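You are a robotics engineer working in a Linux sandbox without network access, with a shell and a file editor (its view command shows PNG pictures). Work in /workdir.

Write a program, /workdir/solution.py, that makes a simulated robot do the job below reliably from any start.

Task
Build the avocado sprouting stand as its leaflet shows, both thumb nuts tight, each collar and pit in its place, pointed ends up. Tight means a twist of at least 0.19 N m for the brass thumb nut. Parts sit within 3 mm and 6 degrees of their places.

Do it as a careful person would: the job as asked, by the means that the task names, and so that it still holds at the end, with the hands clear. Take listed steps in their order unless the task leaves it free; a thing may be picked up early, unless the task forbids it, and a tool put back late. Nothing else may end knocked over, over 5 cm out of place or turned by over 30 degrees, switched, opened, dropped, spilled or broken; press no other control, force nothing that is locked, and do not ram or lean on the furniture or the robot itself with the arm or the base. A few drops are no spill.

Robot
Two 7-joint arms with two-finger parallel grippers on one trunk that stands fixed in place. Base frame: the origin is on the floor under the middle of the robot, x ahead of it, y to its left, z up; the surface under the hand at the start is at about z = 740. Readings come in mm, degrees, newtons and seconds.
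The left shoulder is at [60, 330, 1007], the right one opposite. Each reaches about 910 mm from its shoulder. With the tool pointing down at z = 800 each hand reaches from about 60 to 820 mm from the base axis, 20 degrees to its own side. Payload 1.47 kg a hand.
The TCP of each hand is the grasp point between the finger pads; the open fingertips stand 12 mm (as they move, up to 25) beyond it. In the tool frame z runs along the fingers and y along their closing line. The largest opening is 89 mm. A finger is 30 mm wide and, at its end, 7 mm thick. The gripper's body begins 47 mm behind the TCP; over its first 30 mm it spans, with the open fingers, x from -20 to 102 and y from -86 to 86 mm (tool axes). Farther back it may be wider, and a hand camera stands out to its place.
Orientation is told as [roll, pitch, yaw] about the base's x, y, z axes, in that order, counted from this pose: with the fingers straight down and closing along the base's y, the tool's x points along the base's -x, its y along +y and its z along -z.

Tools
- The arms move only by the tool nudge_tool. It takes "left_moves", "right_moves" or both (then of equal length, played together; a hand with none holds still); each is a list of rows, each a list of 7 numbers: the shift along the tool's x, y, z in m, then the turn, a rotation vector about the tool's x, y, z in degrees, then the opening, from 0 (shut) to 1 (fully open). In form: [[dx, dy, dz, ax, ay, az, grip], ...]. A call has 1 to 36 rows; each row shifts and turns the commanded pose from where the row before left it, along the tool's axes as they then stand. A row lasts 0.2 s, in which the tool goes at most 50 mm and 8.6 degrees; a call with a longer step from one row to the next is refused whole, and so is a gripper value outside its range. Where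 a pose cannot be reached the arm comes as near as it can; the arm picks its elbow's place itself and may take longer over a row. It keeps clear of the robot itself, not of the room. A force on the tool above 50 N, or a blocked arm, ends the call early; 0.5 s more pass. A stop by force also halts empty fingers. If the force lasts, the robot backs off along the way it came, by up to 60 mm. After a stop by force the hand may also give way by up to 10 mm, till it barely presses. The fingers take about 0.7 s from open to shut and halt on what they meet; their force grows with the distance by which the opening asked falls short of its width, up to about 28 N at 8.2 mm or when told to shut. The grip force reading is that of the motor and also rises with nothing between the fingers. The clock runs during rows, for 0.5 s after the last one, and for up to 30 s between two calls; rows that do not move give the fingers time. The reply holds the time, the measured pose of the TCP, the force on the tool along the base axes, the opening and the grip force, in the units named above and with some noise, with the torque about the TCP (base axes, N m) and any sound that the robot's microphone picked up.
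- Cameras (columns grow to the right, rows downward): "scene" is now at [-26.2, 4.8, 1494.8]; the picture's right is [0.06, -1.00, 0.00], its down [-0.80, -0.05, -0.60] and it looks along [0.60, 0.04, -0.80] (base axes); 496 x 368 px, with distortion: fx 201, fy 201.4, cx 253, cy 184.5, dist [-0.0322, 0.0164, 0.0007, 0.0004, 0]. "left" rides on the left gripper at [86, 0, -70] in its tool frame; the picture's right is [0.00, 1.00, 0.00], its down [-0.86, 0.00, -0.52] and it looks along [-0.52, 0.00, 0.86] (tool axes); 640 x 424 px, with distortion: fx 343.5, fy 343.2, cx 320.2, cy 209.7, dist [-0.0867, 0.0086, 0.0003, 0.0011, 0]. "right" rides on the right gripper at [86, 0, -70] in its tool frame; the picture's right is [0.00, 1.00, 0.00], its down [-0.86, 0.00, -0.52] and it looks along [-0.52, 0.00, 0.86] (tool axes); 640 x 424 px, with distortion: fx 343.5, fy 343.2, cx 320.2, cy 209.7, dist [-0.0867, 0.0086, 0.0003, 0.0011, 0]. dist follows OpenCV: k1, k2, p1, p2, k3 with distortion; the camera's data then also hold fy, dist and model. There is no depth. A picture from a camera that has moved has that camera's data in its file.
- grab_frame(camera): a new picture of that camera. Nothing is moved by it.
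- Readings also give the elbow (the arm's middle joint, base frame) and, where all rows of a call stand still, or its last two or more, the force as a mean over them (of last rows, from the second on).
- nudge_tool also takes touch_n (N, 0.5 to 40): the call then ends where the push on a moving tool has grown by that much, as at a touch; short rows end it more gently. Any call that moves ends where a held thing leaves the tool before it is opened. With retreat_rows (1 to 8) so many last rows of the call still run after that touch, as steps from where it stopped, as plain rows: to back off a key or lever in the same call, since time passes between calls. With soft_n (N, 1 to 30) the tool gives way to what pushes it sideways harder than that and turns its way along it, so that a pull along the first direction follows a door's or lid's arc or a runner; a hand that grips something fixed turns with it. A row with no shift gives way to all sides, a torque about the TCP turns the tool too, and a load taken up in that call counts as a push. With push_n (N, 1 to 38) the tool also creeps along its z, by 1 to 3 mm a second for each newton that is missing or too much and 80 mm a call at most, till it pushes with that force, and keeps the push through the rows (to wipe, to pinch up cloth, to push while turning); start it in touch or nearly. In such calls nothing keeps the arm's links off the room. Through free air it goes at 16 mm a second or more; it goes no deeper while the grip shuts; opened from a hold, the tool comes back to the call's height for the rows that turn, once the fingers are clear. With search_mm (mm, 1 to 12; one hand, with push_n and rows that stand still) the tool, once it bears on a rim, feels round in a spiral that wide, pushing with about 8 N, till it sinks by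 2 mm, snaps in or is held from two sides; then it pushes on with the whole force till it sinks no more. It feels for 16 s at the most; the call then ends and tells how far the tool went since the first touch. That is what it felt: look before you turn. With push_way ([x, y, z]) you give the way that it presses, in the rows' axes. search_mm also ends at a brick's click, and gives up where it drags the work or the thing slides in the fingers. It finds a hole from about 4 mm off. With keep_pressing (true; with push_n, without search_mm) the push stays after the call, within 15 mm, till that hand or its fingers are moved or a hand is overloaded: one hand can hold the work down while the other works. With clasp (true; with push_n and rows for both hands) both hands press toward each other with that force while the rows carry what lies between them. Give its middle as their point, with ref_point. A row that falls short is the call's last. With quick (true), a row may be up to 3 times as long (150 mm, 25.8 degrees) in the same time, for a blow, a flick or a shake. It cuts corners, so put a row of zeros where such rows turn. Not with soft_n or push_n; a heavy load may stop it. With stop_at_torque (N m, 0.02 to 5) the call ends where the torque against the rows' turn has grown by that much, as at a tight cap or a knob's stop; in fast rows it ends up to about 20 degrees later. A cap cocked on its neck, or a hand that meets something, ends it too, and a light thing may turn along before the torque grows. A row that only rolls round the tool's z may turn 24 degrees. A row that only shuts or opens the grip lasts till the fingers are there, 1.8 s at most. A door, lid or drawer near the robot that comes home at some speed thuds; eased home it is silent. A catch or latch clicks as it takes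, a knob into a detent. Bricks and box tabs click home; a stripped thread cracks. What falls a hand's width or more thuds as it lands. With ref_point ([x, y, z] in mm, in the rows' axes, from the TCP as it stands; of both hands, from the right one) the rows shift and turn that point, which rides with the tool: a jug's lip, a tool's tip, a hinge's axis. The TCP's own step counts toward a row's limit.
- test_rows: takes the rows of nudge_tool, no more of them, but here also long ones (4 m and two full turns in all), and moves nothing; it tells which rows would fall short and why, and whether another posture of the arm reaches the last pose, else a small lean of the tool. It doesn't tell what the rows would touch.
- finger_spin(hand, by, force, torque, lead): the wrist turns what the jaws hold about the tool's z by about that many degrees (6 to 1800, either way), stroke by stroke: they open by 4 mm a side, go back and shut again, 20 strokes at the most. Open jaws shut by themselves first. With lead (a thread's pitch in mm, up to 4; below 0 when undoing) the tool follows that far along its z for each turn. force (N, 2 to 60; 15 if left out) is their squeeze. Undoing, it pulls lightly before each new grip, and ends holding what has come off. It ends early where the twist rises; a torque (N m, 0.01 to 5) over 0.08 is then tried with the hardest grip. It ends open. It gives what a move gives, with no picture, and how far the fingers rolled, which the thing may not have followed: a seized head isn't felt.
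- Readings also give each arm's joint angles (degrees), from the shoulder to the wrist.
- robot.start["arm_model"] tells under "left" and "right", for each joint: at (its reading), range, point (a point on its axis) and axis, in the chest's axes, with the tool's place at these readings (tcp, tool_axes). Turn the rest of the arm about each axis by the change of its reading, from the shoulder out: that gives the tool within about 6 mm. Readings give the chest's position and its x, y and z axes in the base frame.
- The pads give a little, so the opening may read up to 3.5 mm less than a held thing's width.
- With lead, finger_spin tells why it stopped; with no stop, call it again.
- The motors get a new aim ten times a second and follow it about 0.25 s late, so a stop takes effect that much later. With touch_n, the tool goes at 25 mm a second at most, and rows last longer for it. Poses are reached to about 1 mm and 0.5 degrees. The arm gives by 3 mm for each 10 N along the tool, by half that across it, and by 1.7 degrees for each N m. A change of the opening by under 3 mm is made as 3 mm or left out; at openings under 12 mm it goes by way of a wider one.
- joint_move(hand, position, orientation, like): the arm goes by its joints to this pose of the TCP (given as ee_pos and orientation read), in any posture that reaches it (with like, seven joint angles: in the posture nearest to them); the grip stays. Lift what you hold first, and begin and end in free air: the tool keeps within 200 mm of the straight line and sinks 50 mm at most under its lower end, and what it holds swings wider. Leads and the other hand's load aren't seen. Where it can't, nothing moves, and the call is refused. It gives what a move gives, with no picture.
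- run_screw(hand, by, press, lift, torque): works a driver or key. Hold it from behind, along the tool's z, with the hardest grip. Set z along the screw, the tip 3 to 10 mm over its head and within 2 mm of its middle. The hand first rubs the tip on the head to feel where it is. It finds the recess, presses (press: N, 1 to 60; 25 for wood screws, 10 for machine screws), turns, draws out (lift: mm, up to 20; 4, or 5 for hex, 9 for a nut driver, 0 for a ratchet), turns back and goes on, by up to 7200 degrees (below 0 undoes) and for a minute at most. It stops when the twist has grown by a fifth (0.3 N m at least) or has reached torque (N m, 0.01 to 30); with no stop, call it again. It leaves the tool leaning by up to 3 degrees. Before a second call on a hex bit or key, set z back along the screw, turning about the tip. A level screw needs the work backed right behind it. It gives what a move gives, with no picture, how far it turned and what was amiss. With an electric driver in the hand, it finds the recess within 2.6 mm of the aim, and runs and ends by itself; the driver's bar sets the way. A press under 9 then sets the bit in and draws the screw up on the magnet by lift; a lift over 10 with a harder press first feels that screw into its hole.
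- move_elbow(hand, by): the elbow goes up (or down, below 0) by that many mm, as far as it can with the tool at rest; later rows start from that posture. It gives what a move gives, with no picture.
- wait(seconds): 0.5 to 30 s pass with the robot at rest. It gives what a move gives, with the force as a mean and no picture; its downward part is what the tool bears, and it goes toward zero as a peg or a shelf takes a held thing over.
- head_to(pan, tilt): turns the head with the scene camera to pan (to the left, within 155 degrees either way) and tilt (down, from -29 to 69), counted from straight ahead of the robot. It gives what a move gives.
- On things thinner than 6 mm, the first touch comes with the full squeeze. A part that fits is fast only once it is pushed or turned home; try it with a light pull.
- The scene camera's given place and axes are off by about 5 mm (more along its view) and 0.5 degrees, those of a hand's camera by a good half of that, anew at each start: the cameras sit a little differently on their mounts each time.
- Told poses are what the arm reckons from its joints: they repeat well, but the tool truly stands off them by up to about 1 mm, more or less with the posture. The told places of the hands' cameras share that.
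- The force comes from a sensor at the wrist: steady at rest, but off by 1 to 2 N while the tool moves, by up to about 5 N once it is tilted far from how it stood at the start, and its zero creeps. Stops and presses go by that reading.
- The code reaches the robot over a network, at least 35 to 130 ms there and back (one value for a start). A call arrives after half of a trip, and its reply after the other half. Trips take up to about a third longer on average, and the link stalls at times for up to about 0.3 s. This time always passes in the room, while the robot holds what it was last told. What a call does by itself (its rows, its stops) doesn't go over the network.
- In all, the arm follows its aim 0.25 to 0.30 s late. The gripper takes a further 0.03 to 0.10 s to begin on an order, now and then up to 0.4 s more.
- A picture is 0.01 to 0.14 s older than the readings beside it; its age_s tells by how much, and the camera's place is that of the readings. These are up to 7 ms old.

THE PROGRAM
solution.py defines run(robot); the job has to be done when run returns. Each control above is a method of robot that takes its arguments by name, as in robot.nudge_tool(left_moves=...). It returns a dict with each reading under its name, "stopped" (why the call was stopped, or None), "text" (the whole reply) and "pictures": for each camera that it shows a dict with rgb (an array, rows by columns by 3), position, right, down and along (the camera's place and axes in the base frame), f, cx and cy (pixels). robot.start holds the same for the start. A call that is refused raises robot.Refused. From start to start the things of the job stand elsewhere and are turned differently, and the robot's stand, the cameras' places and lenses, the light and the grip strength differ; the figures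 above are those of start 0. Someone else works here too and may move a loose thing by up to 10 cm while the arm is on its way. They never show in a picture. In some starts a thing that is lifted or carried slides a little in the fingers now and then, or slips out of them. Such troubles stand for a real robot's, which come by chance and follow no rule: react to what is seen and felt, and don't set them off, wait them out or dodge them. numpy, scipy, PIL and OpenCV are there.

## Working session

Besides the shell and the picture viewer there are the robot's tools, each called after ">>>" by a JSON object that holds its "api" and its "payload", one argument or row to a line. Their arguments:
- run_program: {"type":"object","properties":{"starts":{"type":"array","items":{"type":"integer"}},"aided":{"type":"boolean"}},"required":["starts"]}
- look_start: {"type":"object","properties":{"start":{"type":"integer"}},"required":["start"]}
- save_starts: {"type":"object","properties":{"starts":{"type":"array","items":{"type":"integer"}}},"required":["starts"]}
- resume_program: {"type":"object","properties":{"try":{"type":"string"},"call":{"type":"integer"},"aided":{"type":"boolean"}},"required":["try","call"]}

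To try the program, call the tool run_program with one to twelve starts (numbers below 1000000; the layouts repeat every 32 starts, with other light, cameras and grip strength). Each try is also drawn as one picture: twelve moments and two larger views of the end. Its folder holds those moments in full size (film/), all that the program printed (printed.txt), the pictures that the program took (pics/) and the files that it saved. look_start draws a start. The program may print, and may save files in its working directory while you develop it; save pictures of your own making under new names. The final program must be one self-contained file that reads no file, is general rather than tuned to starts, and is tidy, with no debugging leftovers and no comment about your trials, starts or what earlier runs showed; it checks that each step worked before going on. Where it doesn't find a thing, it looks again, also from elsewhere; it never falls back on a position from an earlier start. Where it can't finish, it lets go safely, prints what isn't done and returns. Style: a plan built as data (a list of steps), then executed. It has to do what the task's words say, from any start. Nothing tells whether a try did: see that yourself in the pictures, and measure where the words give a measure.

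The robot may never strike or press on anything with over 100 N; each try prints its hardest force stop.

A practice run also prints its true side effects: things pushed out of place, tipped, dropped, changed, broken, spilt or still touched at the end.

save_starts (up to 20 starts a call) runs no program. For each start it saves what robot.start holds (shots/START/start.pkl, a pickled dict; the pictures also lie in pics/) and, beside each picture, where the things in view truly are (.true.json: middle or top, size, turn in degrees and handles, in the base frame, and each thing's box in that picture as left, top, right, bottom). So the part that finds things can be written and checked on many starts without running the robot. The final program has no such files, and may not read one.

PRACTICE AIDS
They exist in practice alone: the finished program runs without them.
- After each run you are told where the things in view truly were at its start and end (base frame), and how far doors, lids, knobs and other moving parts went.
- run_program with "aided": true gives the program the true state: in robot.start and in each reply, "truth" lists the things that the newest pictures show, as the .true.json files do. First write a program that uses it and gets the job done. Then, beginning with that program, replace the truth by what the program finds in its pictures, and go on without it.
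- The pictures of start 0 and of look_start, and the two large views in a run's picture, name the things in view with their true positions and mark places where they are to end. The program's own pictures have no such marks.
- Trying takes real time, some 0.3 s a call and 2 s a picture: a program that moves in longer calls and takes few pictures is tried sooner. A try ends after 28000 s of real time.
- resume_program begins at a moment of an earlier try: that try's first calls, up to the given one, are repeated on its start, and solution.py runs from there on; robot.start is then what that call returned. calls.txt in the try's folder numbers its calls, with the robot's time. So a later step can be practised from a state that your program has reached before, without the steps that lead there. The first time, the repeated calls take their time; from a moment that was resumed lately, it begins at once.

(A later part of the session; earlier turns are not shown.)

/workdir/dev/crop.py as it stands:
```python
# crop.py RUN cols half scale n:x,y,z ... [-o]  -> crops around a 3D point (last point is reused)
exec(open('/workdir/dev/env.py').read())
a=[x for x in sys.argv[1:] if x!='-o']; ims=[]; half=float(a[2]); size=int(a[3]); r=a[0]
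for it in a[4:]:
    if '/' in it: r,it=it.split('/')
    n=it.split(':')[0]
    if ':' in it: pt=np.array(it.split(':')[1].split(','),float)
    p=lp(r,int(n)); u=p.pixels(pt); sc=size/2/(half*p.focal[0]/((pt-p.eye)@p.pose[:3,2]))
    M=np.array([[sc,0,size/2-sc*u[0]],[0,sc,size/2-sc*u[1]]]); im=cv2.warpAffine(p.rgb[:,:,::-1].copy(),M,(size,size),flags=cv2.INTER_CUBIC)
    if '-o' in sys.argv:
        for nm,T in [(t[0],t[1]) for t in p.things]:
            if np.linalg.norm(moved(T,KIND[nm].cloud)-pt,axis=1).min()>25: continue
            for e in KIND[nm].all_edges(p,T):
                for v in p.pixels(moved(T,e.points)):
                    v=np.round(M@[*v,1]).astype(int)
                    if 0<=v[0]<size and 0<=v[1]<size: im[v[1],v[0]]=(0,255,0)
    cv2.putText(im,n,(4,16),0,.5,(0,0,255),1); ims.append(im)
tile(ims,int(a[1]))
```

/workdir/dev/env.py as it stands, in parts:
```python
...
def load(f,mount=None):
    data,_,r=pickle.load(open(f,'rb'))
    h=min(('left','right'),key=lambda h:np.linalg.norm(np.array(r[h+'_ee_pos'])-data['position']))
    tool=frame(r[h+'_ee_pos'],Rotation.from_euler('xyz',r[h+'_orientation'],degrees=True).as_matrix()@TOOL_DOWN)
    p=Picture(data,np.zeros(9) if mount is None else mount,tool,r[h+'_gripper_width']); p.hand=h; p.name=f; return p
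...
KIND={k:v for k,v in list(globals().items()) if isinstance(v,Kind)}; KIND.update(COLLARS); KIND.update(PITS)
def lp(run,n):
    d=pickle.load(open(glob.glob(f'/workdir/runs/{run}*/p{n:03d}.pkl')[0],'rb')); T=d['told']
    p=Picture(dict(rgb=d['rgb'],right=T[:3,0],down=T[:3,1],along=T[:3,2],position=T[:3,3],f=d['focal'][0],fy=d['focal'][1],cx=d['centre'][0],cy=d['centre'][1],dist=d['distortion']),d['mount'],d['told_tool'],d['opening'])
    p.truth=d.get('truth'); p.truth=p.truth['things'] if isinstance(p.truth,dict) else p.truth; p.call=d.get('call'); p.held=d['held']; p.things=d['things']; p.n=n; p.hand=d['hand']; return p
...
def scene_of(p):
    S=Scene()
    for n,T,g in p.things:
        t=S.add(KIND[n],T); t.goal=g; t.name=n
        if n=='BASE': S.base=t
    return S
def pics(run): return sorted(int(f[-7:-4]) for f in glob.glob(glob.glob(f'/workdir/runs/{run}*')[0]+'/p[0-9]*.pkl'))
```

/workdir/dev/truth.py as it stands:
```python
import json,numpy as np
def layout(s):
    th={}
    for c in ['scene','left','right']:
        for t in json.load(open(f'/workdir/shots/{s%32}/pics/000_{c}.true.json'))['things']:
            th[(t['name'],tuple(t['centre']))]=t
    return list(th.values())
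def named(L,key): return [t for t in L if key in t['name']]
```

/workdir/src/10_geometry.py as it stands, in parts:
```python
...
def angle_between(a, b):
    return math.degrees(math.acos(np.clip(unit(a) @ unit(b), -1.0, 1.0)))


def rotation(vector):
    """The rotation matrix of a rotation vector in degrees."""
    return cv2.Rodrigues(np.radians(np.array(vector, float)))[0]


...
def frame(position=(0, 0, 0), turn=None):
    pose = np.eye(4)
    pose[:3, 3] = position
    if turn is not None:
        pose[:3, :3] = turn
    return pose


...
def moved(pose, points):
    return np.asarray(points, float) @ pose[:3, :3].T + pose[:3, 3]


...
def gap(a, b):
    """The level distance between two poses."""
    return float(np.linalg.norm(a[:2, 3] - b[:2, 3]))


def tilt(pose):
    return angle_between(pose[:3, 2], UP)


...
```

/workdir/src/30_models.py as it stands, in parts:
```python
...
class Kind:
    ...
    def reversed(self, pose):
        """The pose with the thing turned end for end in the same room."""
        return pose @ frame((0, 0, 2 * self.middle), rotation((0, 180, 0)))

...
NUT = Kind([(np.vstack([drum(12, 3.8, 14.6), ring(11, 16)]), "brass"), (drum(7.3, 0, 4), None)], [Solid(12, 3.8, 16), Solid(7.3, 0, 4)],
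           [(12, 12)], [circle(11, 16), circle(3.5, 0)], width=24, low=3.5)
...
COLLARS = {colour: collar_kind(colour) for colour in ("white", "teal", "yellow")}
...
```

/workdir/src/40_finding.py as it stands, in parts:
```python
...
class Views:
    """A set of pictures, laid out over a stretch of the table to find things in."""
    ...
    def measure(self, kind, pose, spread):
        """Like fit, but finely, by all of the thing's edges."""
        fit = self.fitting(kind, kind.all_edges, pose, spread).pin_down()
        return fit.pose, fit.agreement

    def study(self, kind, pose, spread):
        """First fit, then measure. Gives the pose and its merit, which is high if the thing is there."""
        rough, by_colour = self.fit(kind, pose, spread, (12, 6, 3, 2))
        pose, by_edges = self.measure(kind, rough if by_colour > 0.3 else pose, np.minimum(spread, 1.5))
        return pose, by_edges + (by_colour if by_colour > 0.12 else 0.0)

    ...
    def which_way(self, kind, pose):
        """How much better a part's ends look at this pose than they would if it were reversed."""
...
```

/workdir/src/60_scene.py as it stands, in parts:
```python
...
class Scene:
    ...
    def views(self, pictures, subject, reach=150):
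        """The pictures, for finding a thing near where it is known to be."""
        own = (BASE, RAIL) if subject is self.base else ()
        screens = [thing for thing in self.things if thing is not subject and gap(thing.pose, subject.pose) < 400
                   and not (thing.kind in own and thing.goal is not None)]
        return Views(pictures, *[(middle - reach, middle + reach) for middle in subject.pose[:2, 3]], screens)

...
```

```bash
cd /workdir; python dev/crop.py 024_start186 6 45 250 220:543,-165,760 221 222 223 224 227:644,-120,862 024_start186/$(grep -B1 "SITS teal" runs/024_start186/log.txt | grep -o 'p\[[0-9]*' | head -1 | cut -c3-):657,-43,862 $(grep -B1 "EXAMINED teal True \[399" runs/024_start186/log.txt | grep -o 'p\[[0-9, ]*' | head -1 | cut -c3- | tr -d , | sed 's/ /:399,160,752 /'); cat > /tmp/t.py <<'E'
exec(open('/workdir/dev/env.py').read())
K=COLLARS['yellow']
T=frame((542.9,-171.4,748.1),rotation((-21.7,0,0)))
for ns,T in (([220,221,222],T),([223],T),([224],T),([227],frame((643.9,-120.5,848)))):
    V=Views([lp('024_start186',n) for n in ns],(400,700),(-300,0))
    for W in (T,K.reversed(T)):
        p,m=V.study(K,W,(2,2,2,3,3,3)); print(ns,round(m,2),round(V.measure(K,p,(.5,)*6)[1],2),moved(p,(0,0,13)),p[:3,2])
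E
python /tmp/t.py; sed -n 130,254p src/20_picture.py
```

```text
[220, 221, 222] 1.58 0.74 [ 542.97 -166.6   760.21] [0.   0.37 0.93]
[220, 221, 222] 1.67 0.8 [ 542.99 -166.55  760.39] [ 0.   -0.38 -0.93]
[223] 1.72 0.78 [ 542.85 -168.27  758.4 ] [0.01 0.35 0.94]
[223] 1.9 0.92 [ 542.83 -168.09  758.76] [ 0.02 -0.38 -0.92]
[224] 1.72 0.77 [ 543.03 -167.4   759.38] [0.03 0.41 0.91]
[224] 1.8 0.83 [ 542.91 -167.12  760.3 ] [ 0.01 -0.35 -0.94]
[227] 1.74 0.77 [ 643.83 -120.62  860.18] [0.04 0.03 1.  ]
[227] 1.85 0.89 [ 643.78 -120.58  860.66] [-0.   -0.02 -1.  ]

    def plain(points):
        q = moved(to_camera, points)
        return (1000 * q[:, :2] / np.maximum(q[:, 2:], 1.0)).astype(np.float32)

    hulls = [points[cv2.convexHull(plain(points), clockwise=True, returnPoints=False)[:, 0]] for points, _ in pieces]
    result = []
    for index, (hull, (_, layer)) in enumerate(zip(hulls, pieces)):
        if layer is None:
            continue
        edges = loop_edges(hull, layer, spacing)
        keep = np.ones(len(edges.points), bool)
        for other in hulls[:index] + hulls[index + 1:]:
            a = plain(other)
            along = unit(np.roll(a, -1, 0) - a)
            apart = plain(edges.points)[:, None] - a
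            keep &= (along[:, 0] * apart[..., 1] - along[:, 1] * apart[..., 0]).max(1) > 5
        result.append(edges.where(keep))
    return result


class Scan:
    """How much it looks like an edge, step by step across each point of a model's edges in one picture."""

    def __init__(self, picture, pose, edge_sets, reach, clear=None):
        self.picture = picture
        self.steps = np.arange(-reach - 3.0, reach + 3.01, 0.5)
        self.points = np.vstack([np.zeros((0, 3))] + [edges.points for edges in edge_sets])
        tangents = np.vstack([np.zeros((0, 3))] + [edges.tangents for edges in edge_sets])
        layers = np.array([edges.layer for edges in edge_sets for _ in edges.points], str)
        self.at = picture.pixels(moved(pose, self.points))
        along = unit(picture.pixels(moved(pose, self.points + 0.2 * tangents)) - self.at)
        self.normals = np.c_[-along[:, 1], along[:, 0]]
        lines = self.at[:, None] + self.steps[:, None] * self.normals[:, None]
        free = picture.sample(picture.clear if clear is None else clear, lines) > 0.99
        self.usable = ndimage.minimum_filter1d(free, 9, axis=1) & (np.abs(self.steps) <= reach)
        self.usable &= self.usable[:, [len(self.steps) // 2]]
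        colours = picture.sample(picture.smooth, lines)
        self.slope = np.linalg.norm(ndimage.gaussian_filter1d(colours, 1.2, 1, 1), axis=2)
        contrast = np.linalg.norm(ndimage.gaussian_filter1d(np.log(colours + 15), 1.2, 1, 1), axis=2)
        ridge = np.maximum(contrast - 0.8 * ndimage.uniform_filter1d(contrast, 13, axis=1), 0)
        self.sharp = self.usable * ridge / (ridge + 0.015)
        self.fall = self.sharp.copy()
        for layer in set(layers) - {"any"}:
            values = picture.sample(picture.layer(layer), lines[layers == layer])
            self.fall[layers == layer] = -7 * ndimage.gaussian_filter1d(values, 2.0, 1, 1) * self.usable[layers == layer]

    def shifts(self, pose, camera=None):
        """How far across its edge each point lies at another pose."""
        return np.sum((self.picture.pixels(moved(pose, self.points), camera) - self.at) * self.normals, 1)


class Matches(Scan):
    """Where a model's edge points were found in one picture: where their layer falls or, by_sharpness, at any sharp change."""

    def __init__(self, picture, pose, edge_sets, reach, clear=None, by_sharpness=False):
        super().__init__(picture, pose, edge_sets, reach, clear)
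        self.offered = int(self.usable.any(1).sum())
        evidence = self.sharp if by_sharpness else self.fall
        rows, columns = np.arange(len(self.at)), np.arange(len(self.steps))
        best = np.argmax(np.minimum(evidence, 1.0 + 0.1 * evidence) * (1 - 0.3 * (self.steps / reach) ** 2), 1)
        peak = np.clip(np.argmax(self.slope * (np.abs(columns - best[:, None]) <= 2), 1), 1, len(columns) - 2)
        before, top, after = (self.slope[rows, peak + k] for k in (-1, 0, 1))
        found = self.steps[peak] + 0.5 * np.clip(0.5 * (after - before) / np.maximum(2 * top - before - after, 1e-6), -1, 1)
        weights = ramp(evidence[rows, best], *((0.2, 0.8) if by_sharpness else (0.1, 0.5)))
        self.points, self.at, self.normals, self.found, self.weights = (
            values[weights > 0] for values in (self.points, self.at, self.normals, found, weights))

    def residuals(self, pose, scale, camera=None):
        """Robust residuals: far misses count for little."""
        misses = self.shifts(pose, camera) - self.found
        return np.sign(misses) * np.sqrt(self.weights * np.log1p((misses / scale) ** 2)) * scale

    def support(self, pose):
        return float(np.sum((np.abs(self.shifts(pose) - self.found) < 1.2) * np.minimum(2 * self.weights, 1)))


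class Fit:
    """A pose, place(x), to be fitted to pictures, with x expected within spread of zero."""

    def __init__(self, pictures, edges_of, place, spread, masks=None):
        self.views = list(zip(pictures, masks or [None] * len(pictures)))
        self.edges_of, self.place, self.spread = edges_of, place, np.asarray(spread, float)
        self.x = np.zeros(len(spread))
        self.agreement = 0.0

    @property
    def pose(self):
        return self.place(self.x)

    def follow(self, reaches, by_sharpness=False):
        """Draw the edges to the nearest matches, within ever fewer pixels."""
        for reach in reaches:
            pose = self.pose
            matches = [Matches(p, pose, self.edges_of(p, pose), reach, mask, by_sharpness) for p, mask in self.views]

            def residuals(x):
                trial = self.place(x)
                return np.concatenate([m.residuals(trial, max(0.6, reach / 4)) for m in matches] + [x / self.spread])

            self.x = least_squares(residuals, self.x, x_scale=self.spread, max_nfev=12).x
        self.agreement = sum(m.support(self.pose) for m in matches) / max(sum(m.offered for m in matches), 25)
        return self

    def explore(self, reach, share):
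        """Try very many poses within a share of the spread and go to the one that has most edges on its side."""
        pose, dice = self.pose, np.random.default_rng(0)
        scans = [Scan(p, pose, self.edges_of(p, pose), reach, mask) for p, mask in self.views]
        used = np.concatenate([scan.usable.any(1) for scan in scans])
        evidence = np.vstack([scan.sharp * (0.6 + 0.4 * np.clip(scan.fall, -1, 1)) for scan in scans])[used]
        rates = np.array([np.concatenate([scan.shifts(self.place(self.x + 0.05 * step)) for scan in scans])[used] / 0.05
                          for step in np.diag(self.spread)], np.float32)
        rows, middle = np.arange(len(evidence)), evidence.shape[1] // 2
        best, scatter = np.zeros((1, len(self.x))), share
        for blur in (4.0, 2.5, 1.5, 0.8):
            trials = np.vstack([best, best[dice.integers(len(best), size=2500)] + scatter * dice.normal(size=(2500, len(self.x)))])
            columns = np.clip(2 * trials.astype(np.float32) @ rates + (middle + 0.5), 0, 2 * middle).astype(int)
            scores = (ndimage.gaussian_filter1d(evidence, blur, 1)[rows, columns].sum(1) * math.sqrt(1 + blur * blur / 4)
                      - 0.004 * len(rows) * np.sum((trials + self.x / self.spread) ** 2, 1))
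            best, scatter = trials[np.argsort(-scores)[:40]], scatter / 3
        self.x = self.x + best[0] * self.spread
        return self

    def pin_down(self, reach=24):
        return self.explore(reach, 1.0).explore(8, 0.25).follow((1.5, 1.5), by_sharpness=True)
```

View /workdir/pics/m.png

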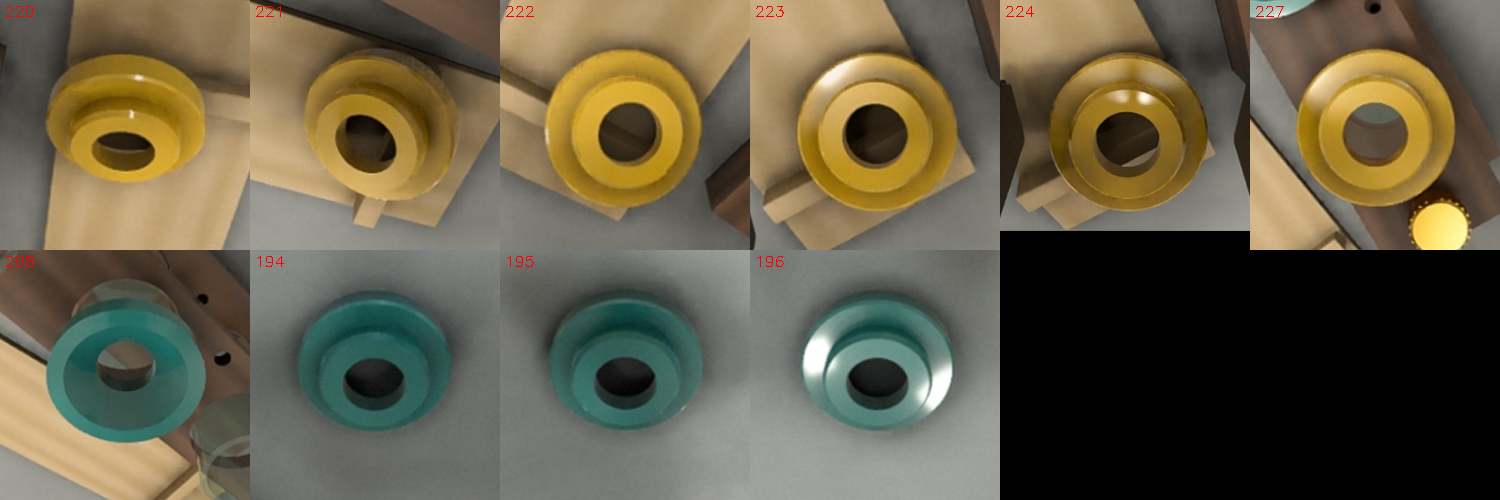

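```bash
cd /workdir; cat > dev/t_flip.py <<'E'
exec(open('/workdir/dev/env.py').read())
R={}
for run in [os.path.basename(d) for d in sorted(glob.glob('runs/024_*'))]:
    if '183' in run: continue
    cnt={}
    for n in pics(run)[16:]:
        d=pickle.load(open(f'runs/{run}/p{n:03d}.pkl','rb'))
        if d['held'] or not d['truth']: continue
        th=d['truth']['things'] if isinstance(d['truth'],dict) else d['truth']; eye=d['told'][:3,3]
        for nm,T,g in d['things']:
            if nm not in sys.argv[1].split(','): continue
            K=KIND[nm]; c=moved(T,(0,0,K.middle)); v=c-eye
            if np.linalg.norm(v)>230 or angle_between(v,d['told'][:3,2])>28: continue
            t=[t for t in th if ('nut' if K is NUT else nm+' ') in t['name'] and np.linalg.norm(c-t['centre'])<14]
            if not t or 45<t[0]['tilt']<135: continue
            up=t[0]['tilt']<45; key=(nm,up,g is None); cnt[key]=cnt.get(key,0)+1
            if cnt[key]>(4 if up else 8): continue
            p=lp(run,n); S=scene_of(p); th_=[x for x in S.things if x.pose is not None and x.name==nm and gap(x.pose,T)<1][0]; V=S.views([p],th_,30)
            U=T if tilt(T)<90 else K.reversed(T)
            U,m=V.study(K,U,(2,2,2,3,3,3)); D,m2=V.study(K,K.reversed(U),(2,2,2,3,3,3))
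            if max(m,m2)>1: R.setdefault(key,[]).append(m-m2+V.which_way(K,U)-V.which_way(K,D))
for k in sorted(R): print(k,np.sort(R[k]).round(2))
E
python dev/t_flip.py white,teal,yellow,NUT
```

```text
('NUT', False, True) [-1.41 -1.34 -1.12 -1.1  -1.07 -1.   -0.9  -0.78  0.06  0.06  0.09  0.1   0.19]
('NUT', True, False) [0.37 0.44 0.6  0.62 0.65 0.67 0.69 0.7  0.72 0.73 0.74 0.74 0.77 0.78 0.78 0.8  0.8  0.8  0.8  0.82 0.82 0.83 0.85 0.86 0.87 0.89 0.91 0.91]
('NUT', True, True) [-0.17  0.06  0.38  0.52  0.58  0.59  0.6   0.61  0.61  0.73  0.75  0.75  0.77  0.78  0.78  0.79  0.79  0.8   0.83  0.84  0.85  0.86  0.86  0.89  0.9   0.92  0.97]
('teal', False, True) [-0.21 -0.09 -0.09 -0.08 -0.05 -0.04 -0.02 -0.  ]
('teal', True, False) [0.1  0.12 0.19 0.2  0.2  0.21 0.21 0.21 0.21 0.29 0.3  0.3  0.31 0.32 0.33 0.33 0.33 0.33 0.34 0.35 0.38 0.4  0.47 0.47]
('teal', True, True) [-0.    0.04  0.09  0.1   0.15  0.17  0.22  0.31  0.32  0.32  0.32  0.32  0.33  0.34  0.35  0.35  0.42  0.46  0.47  0.57  0.84]
('white', True, False) [-0.17 -0.06  0.04  0.05  0.1   0.1   0.12  0.15  0.18  0.19  0.21  0.21  0.22  0.22  0.26  0.29  0.31  0.32  0.32  0.34  0.35  0.37  0.39]
('white', True, True) [0.05 0.08 0.28 0.3  0.31 0.33 0.34 0.36 0.42 0.42 0.43 0.44 0.5  0.56]
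('yellow', False, False) [-0.45 -0.29 -0.11]
('yellow', False, True) [-0.59 -0.23 -0.18 -0.12 -0.07]
('yellow', True, False) [0.1  0.11 0.24 0.26 0.26 0.28 0.29 0.29 0.29 0.29 0.31 0.31 0.32 0.34 0.35 0.35]
('yellow', True, True) [0.01 0.06 0.07 0.1  0.1  0.18 0.18 0.18 0.27 0.33 0.33 0.33 0.35 0.36 0.38 0.39 0.53]
```

```bash
cd /workdir; f(){ grep -n -E "DROP|EXAMINED|TROUBLE|MOVE|STEP|GAVEUP|SITS|LOWER|POISE" runs/$1/log.txt | cut -c1-170 | sed -n "/STEP $2 /,/STEP $3 /p" | awk '!s[substr($0,index($0,":"),36)]++' | head -$4; }; f 024_start182 3 7 48; grep -B1 "EXAMINED NUT" runs/024_start182/log.txt | grep -o 'p\[[0-9, ]*' 
```

```text
136:STEP 3 the thumb nut at the NEW end t231.2 cpu 31
137:  MOVE NUT [549.1 328.5 740.1] left final=True to [652.4 194.9 829. ] cost 5 [180.   0.  -0.] c0 [161.  -0.   0.] c5
147:TROUBLE the fingers did not close on the part
177:EXAMINED NUT True [591.6 356.  740.9] [-0.  0.  1.] TRUE t0 [591.0, 356.0, 748.0]
178:  MOVE NUT [537.6 426.4 739.9] left final=True to [652.4 194.9 829. ] cost 5 [-165.    0.    0.] c0 [161.  -0.   0.] c5
190:DROP NUT [565.5 368.7 855.1]
194:TROUBLE the part slipped out of the fingers
224:EXAMINED NUT True [589.4 400.8 756.2] [ 0.  0. -1.] TRUE t180 [589.0, 401.0, 748.0]
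225:  MOVE NUT [591.6 356.  740.9] left final=True to [652.4 194.9 829. ] cost 17 [120.   0.   0.] c12 [161.  -0.   0.] c5
243:LOWER NUT True pecks 0 [0.8 0.3 0.7] tilt 0.2
258:TROUBLE the nut does not get tight
282:EXAMINED NUT True [654.2 195.6 829.5] [0. 0. 1.] TRUE t0 [654.0, 196.0, 837.0]
283:  MOVE NUT [654.2 195.6 829.5] left final=True to [653.5 195.3 829. ] cost 9 [165.  -0.   0.] c4 [160.   0.  -0.] c5
301:SITS NUT True 1 [0.1 0.6 0. ] tilt 0.0 [0. 0.] TRUE t0 [654.0, 195.0, 837.0]
302:STEP 4 the thumb nut at the IN LEAF end t804.9 cpu 47
303:  MOVE NUT [589.4 400.8 756.2] left final=False to [407.  -7. 762.] cost 132 [180.  55.  -0.] c31 [135. -35.   0.] c9
320:LOWER NUT True pecks 0 [-0.3 -0.1  6.6] tilt 0.3
340:EXAMINED NUT True [375.5   7.7 756. ] [ 0. -0. -1.] TRUE t180 [375.0, 8.0, 748.0]
341:  MOVE NUT [375.5   7.7 756. ] left final=False to [407.  -7. 762.] cost 135 [135.  55.  -0.] c34 [135. -35.   0.] c9
358:LOWER NUT True pecks 0 [ 0.7 -0.8  6.3] tilt 0.4
372:EXAMINED NUT True [379.6  11.9 755.8] [ 0. -0. -1.] TRUE t180 [379.0, 12.0, 748.0]
373:  MOVE NUT [379.6  11.9 755.8] left final=False to [407.  -7. 762.] cost 137 [150.  55.  -0.] c36 [135. -35.   0.] c9
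390:LOWER NUT True pecks 0 [0.6 0.1 7.1] tilt 0.3
410:EXAMINED NUT True [411.9 -16.2 740.5] [0. 0. 1.] TRUE t0 [411.0, -16.0, 748.0]
411:  MOVE NUT [411.9 -16.2 740.5] right final=True to [630.2 -63.9 829. ] cost 5 [-135.   -0.   -0.] c0 [-155.    0.   -0.] c5
430:LOWER NUT True pecks 0 [0.6 0.5 0.9] tilt 0.2
443:SITS NUT True 1 [0.2 0.6 0. ] tilt 0.0 [-0.  0.] TRUE t0 [628.0, -63.0, 837.0]
444:STEP 5 the vase at NEW t1196.3 cpu 107
445:  MOVE VASE [378.6 197.3 740. ] left final=True to [649.1 142.8 756.1] cost 2 [150.  -0.  -0.] c0 [114.  -0.  -0.] c2
460:DROP VASE [376.  197.2 824.7]
486:EXAMINED VASE True [377.1 196.2 740.5] [0. 0. 1.] TRUE t0 [377.0, 196.0, 790.0]
487:  MOVE VASE [377.1 196.2 740.5] left final=True to [649.1 142.8 756.1] cost 2 [150.  -0.   0.] c0 [114.  -0.  -0.] c2
506:LOWER VASE True pecks 0 [-0.7  0.6  0.2] tilt 0.2
512:SITS VASE True 1 [-0.4  0.2  0. ] tilt 0.0 [ 0. -0.] TRUE t0 [648.0, 143.0, 806.0]
513:STEP 6 the vase at SPROUTED t1289.8 cpu 112
514:  MOVE VASE [729.2 362.2 740.6] left final=True to [641.1  65.6 756. ] cost 3 [180.  -0.  -0.] c1 [144.   0.  -0.] c2
526:DROP VASE [639.9  64.9 863.4]
544:  MOVE VASE [740.8 119.5 740.1] left final=True to [641.1  65.6 756. ] cost 4 [165.  10.  -0.] c2 [129.  10.  -0.] c2
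557:TROUBLE the left hand did not get to its pose (out of reach)
559:TROUBLE there is no free way for the hand
577:EXAMINED VASE True [641.2  65.  856.5] [ 0. -0.  1.] TRUE t0 [641.0, 65.0, 906.0]
605:EXAMINED VASE False [646.2  71.2 756.5] [-0.1 -0.   1. ] TRUE t0 [640.0, 65.0, 806.0]
606:  MOVE VASE [641.2  65.  856.5] left final=True to [641.1  65.6 756. ] cost 3 [159.  -0.  -0.] c1 [144.   0.  -0.] c2
611:TROUBLE the part is not where it was seen
637:EXAMINED VASE False [641.2  65.8 756.7] [-0. -0.  1.] TRUE t0 [640.0, 65.0, 806.0]
676:TROUBLE the part is nowhere in sight
719:EXAMINED VASE False [645.5  67.6 755.6] [-0. -0.  1.] TRUE t0 [640.0, 65.0, 806.0]
785:EXAMINED VASE False [641.8  66.6 756.3] [-0. -0.  1.] TRUE t0 [640.0, 65.0, 806.0]
p[53, 54, 55
p[67, 68, 69
p[77, 78, 79
p[88, 89, 90
p[95, 96, 97
p[102, 103, 104
```

```bash
cd /workdir; sed -n '238,262p;286,301p' runs/024_start182/log.txt | cut -c1-330 | grep -v study; sed -n '545,562p' runs/024_start182/log.txt | cut -c1-200
```

```text
    hold p73 (4, 5, 6) ag0.98 [-0.5 -0.   0.5 -0.  -0.   0. ]
    meas STAND p[73] ag0.65 at[642.6  64.8 740. ] d[ 0.  -0.5  0. ] r[0.  0.  0.1]
    home [652.8 194.2 863.3]
  #205 t372 l nudge_ n2  p[652.9 194.5 872.9] a[160.6   0.1  -0.2] F[0.1 0.6 0. ] w24.0  
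  #206 t374 l nudge_ n8 {'touch_n': 4} p[653.6 194.4 864. ] a[160.7   0.1  -0.2] F[0.3 0.6 0.3] w24.0 STOP row 8: touch q[ 8 32  6 90 -4 58 -4]
LOWER NUT True pecks 0 [0.8 0.3 0.7] tilt 0.2
  #207 t439 l finger n0 {'by': 1800, 'force': 25, 'torque': 0.25, 'lead': 1.0} p[653.3 196.4 863.7] a[-9.  -0.2 -0. ] F[0.5 0.4 0.1] w37.2  
time_s: 439.4 | left_ee_pos: [652.8, 196.7, 863.5] | left_orientation: [0.0, -0.2, -9.0] | left_ft_force: [0.5, 0.4, 0.1] | left_mean force: [0.36, 0.37, 0.19] | left_moment: [-0.05, 0.07, 0.0] | left_gripper_width: 37.2 | left_grasp_force: 0.0 | left_joint angles: [-14.5, 37.2, 35.1, 89.5, -23.5, 60.7, -162.2] | left_elbow: [27
       fingers rolled: 1070.0 | strokes: 7 M [-0.05, 0.07, 0.0]
  #208 t501 l finger n0 {'by': 1800, 'force': 25, 'torque': 0.25, 'lead': 1.0} p[652.3 197.6 863.8] a[-9.4 -0.3 -0.6] F[0.6 0.7 0.3] w37.2  
       fingers rolled: 900.0 | strokes: 6 M [-0.09, 0.07, -0.01]
  #209 t565 l finger n0 {'by': 1800, 'force': 25, 'torque': 0.25, 'lead': 1.0} p[651.8 196.8 862.1] a[96.8  1.1 -0.1] F[ 0.6  0.5 -0.3] w36.8  
       fingers rolled: 674.0 | strokes: 6 M [-0.06, 0.08, -0.01]
  #210 t626 l finger n0 {'by': 1800, 'force': 25, 'torque': 0.25, 'lead': 1.0} p[653.2 196.2 862.4] a[-12.7  -1.1  -0.8] F[-0.1  1.   0.3] w36.0  
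       fingers rolled: 830.0 | strokes: 6 M [-0.13, -0.04, -0.01]
  #211 t687 l finger n0 {'by': 1800, 'force': 25, 'torque': 0.25, 'lead': 1.0} p[654.1 196.3 862.4] a[-12.6  -1.2  -1.2] F[ 0.8  0.8 -0.2] w36.5  
       fingers rolled: 720.0 | strokes: 6 M [-0.11, 0.1, -0.01]
  #212 t688 l nudge_ n2  p[654.1 196.4 862.4] a[-12.6  -1.2  -1.2] F[ 0.9  0.8 -0.3] w50.5  
  #213 t690 l nudge_ n3  p[653.7 196.5 916.2] a[-12.5  -1.1  -1.2] F[ 1.2  0.8 -0.1] w50.5  
  #214 t694 l nudge_ n20  p[654.1 196.4 916.5] a[150.9   1.3   0.7] F[0.8 0.3 0.8] w50.5  q[  4  29  10  87  -4  63 -14]
TROUBLE the nut does not get tight
  #215 t698 l nudge_ n14  p[642.3  64.6 861.7] a[55.4  0.3  0.1] F[1.1 0.5 0.2] w88.8  q[  6  42  26  79 -19  64 -90]
  #217 t701 l nudge_ n15  p[643.5  65.3 862.7] a[155.4   0.1   0. ] F[1.2 0.4 0.1] w88.8  q[19 39  8 79 -6 62  3]
  #219 t705 l nudge_ n15  p[642.9  64.3 862.1] a[-104.3   -0.2    0.1] F[1.1 0.6 0.3] w88.8  q[ 32  39 -10  79   8  62  96]
    meas STAND p[74, 75, 76] ag0.73 at[641.6  65.8 740. ] d[-1.1  1.   0. ] r[ 0.  -0.  -1.1]
  #229 t726 l nudge_ n1  p[653.3 195.4 898.4] a[165.    0.    0.3] F[0.9 0.6 0. ] w46.5  
  #230 t728 l nudge_ n1 {'touch_n': 6} p[654.1 195.3 857.3] a[165.   -0.1   0.3] F[0.8 0.8 0.5] w46.5  
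  #232 t730 l nudge_ n2  p[654.1 195.5 857.5] a[165.   -0.1   0.3] F[1.1 1.7 0.3] w23.5  
    hold p82 (1.5, 0.05, 0.05) ag0.72 [-0.2  0.  -0.   0.  -0.   0. ]
    hold p82 (4, 5, 6) ag0.73 [ 1.2  0.  -1.3  0.  -0.   0. ]
    hold p82 (0.05, 5, 3) ag0.68 [ 0.   0.  -0.1  0.  -0.   0. ]
  #234 t800 l finger n0 {'by': 1800, 'force': 25, 'torque': 0.25, 'lead': 1.0} p[654.9 194.8 857. ] a[115.    0.3   0.5] F[ 0.8  0.3 -0.3] w36.0 STOP the twist at the wrist rose to the torque asked for 
       fingers rolled: 798.0 | strokes: 7 | stopped: the twist at the wrist rose to the torque asked for M [-0.05, 0.11, 0.0]
  #235 t802 l nudge_ n2  p[654.9 194.8 857. ] a[115.    0.3   0.5] F[ 0.7  0.3 -0.3] w50.0  
  #236 t803 l nudge_ n3  p[655.2 195.1 911.9] a[115.    0.3   0.5] F[ 1.1  0.3 -0.2] w50.0  
  #237 t805 l nudge_ n8  p[655.1 195.  912.3] a[162.   -0.1   0.6] F[1.  0.2 0. ] w50.0  q[ 8 30  5 85 -2 65 -4]
    meas STAND p[83] ag0.70 at[642.   65.6 740. ] d[ 0.4 -0.2  0. ] r[ 0.  -0.   0.1]
SITS NUT True 1 [0.1 0.6 0. ] tilt 0.0 [0. 0.] TRUE t0 [654.0, 195.0, 837.0]
  #409 t1345 r nudge_ n13  p[ 340.6 -469.1 1068.9] a[159.9  15.4  -0.3] F[-1.   0.3  0.4] w88.8  q[ 61 -82 -37 136 -54 106  48]
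  #410 t1349 l nudge_ n17  p[739.9 120.7 897.6] a[165.4   9.9  -0. ] F[ 0.2  0.6 -0.8] w68.0  q[ 31  48 -23  65  19  61  -6]
    study VASE p[140] ag1.44 at[739.8 119.  740.1] d[-1.1 -0.5 -0. ] r[0. 0. 0.]
  #412 t1350 l nudge_ n1  p[738.5 119.6 884. ] a[164.9  10.    0. ] F[ 0.7  0.2 -0.5] w68.0  
  #413 t1353 l nudge_ n1 {'touch_n': 6} p[738.2 120.2 843.1] a[164.9  10.    0. ] F[ 0.3  0.4 -0.4] w68.0  
    study VASE p[141] ag1.43 at[739.5 119.  740.1] d[-0.3  0.1  0. ] r[0. 0. 0.]
  #415 t1354 l nudge_ n2  p[738.2 120.2 843.5] a[164.9  10.    0. ] F[0.5 0.4 0. ] w46.0  
    hold p142 (1.5, 0.05, 0.05) ag0.86 [-0.2 -0.   0.   0.  -0.   0. ]
    hold p142 (4, 5, 6) ag0.86 [ 0.   0.  -0.1  0.  -0.6 -0. ]
    hold p142 (0.05, 5, 3) ag0.84 [ 0.   0.   0.1  0.  -0.5  0. ]
  #417 t1355 l nudge_ n1  p[737.4 120.7 852.1] a[165.    9.9   0. ] F[ 0.2  0.3 -1.6] w46.0  
  #418 t1358 l nudge_ n10  p[642.3  65.5 955.3] a[129.1  11.2  -0.4] F[-0.8  0.8 13.7] w46.0  q[ 36  27 -17  87  15  58 -36]
TROUBLE the left hand did not get to its pose (out of reach)
  #419 t1359 l nudge_ n1  p[641.2  65.8 955.2] a[129.1  10.6  -0.3] F[1.  0.2 2.4] w46.0  
TROUBLE there is no free way for the hand
  #420 t1360 l nudge_ n3 {'touch_n': 3} p[641.   66.2 955.2] a[129.3  10.3  -0.1] F[0.3 0.3 0.2] w46.0 STOP row 1: touch 
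  #421 t1361 l nudge_ n2  p[640.6  66.6 955. ] a[129.2  10.3  -0.1] F[ 0.1  0.1 -0.6] w68.5  
  #422 t1363 l nudge_ n3  p[ 640.5   66.8 1009.4] a[129.2  10.3  -0.1] F[ 0.1  0.1 -1. ] w68.5  
```

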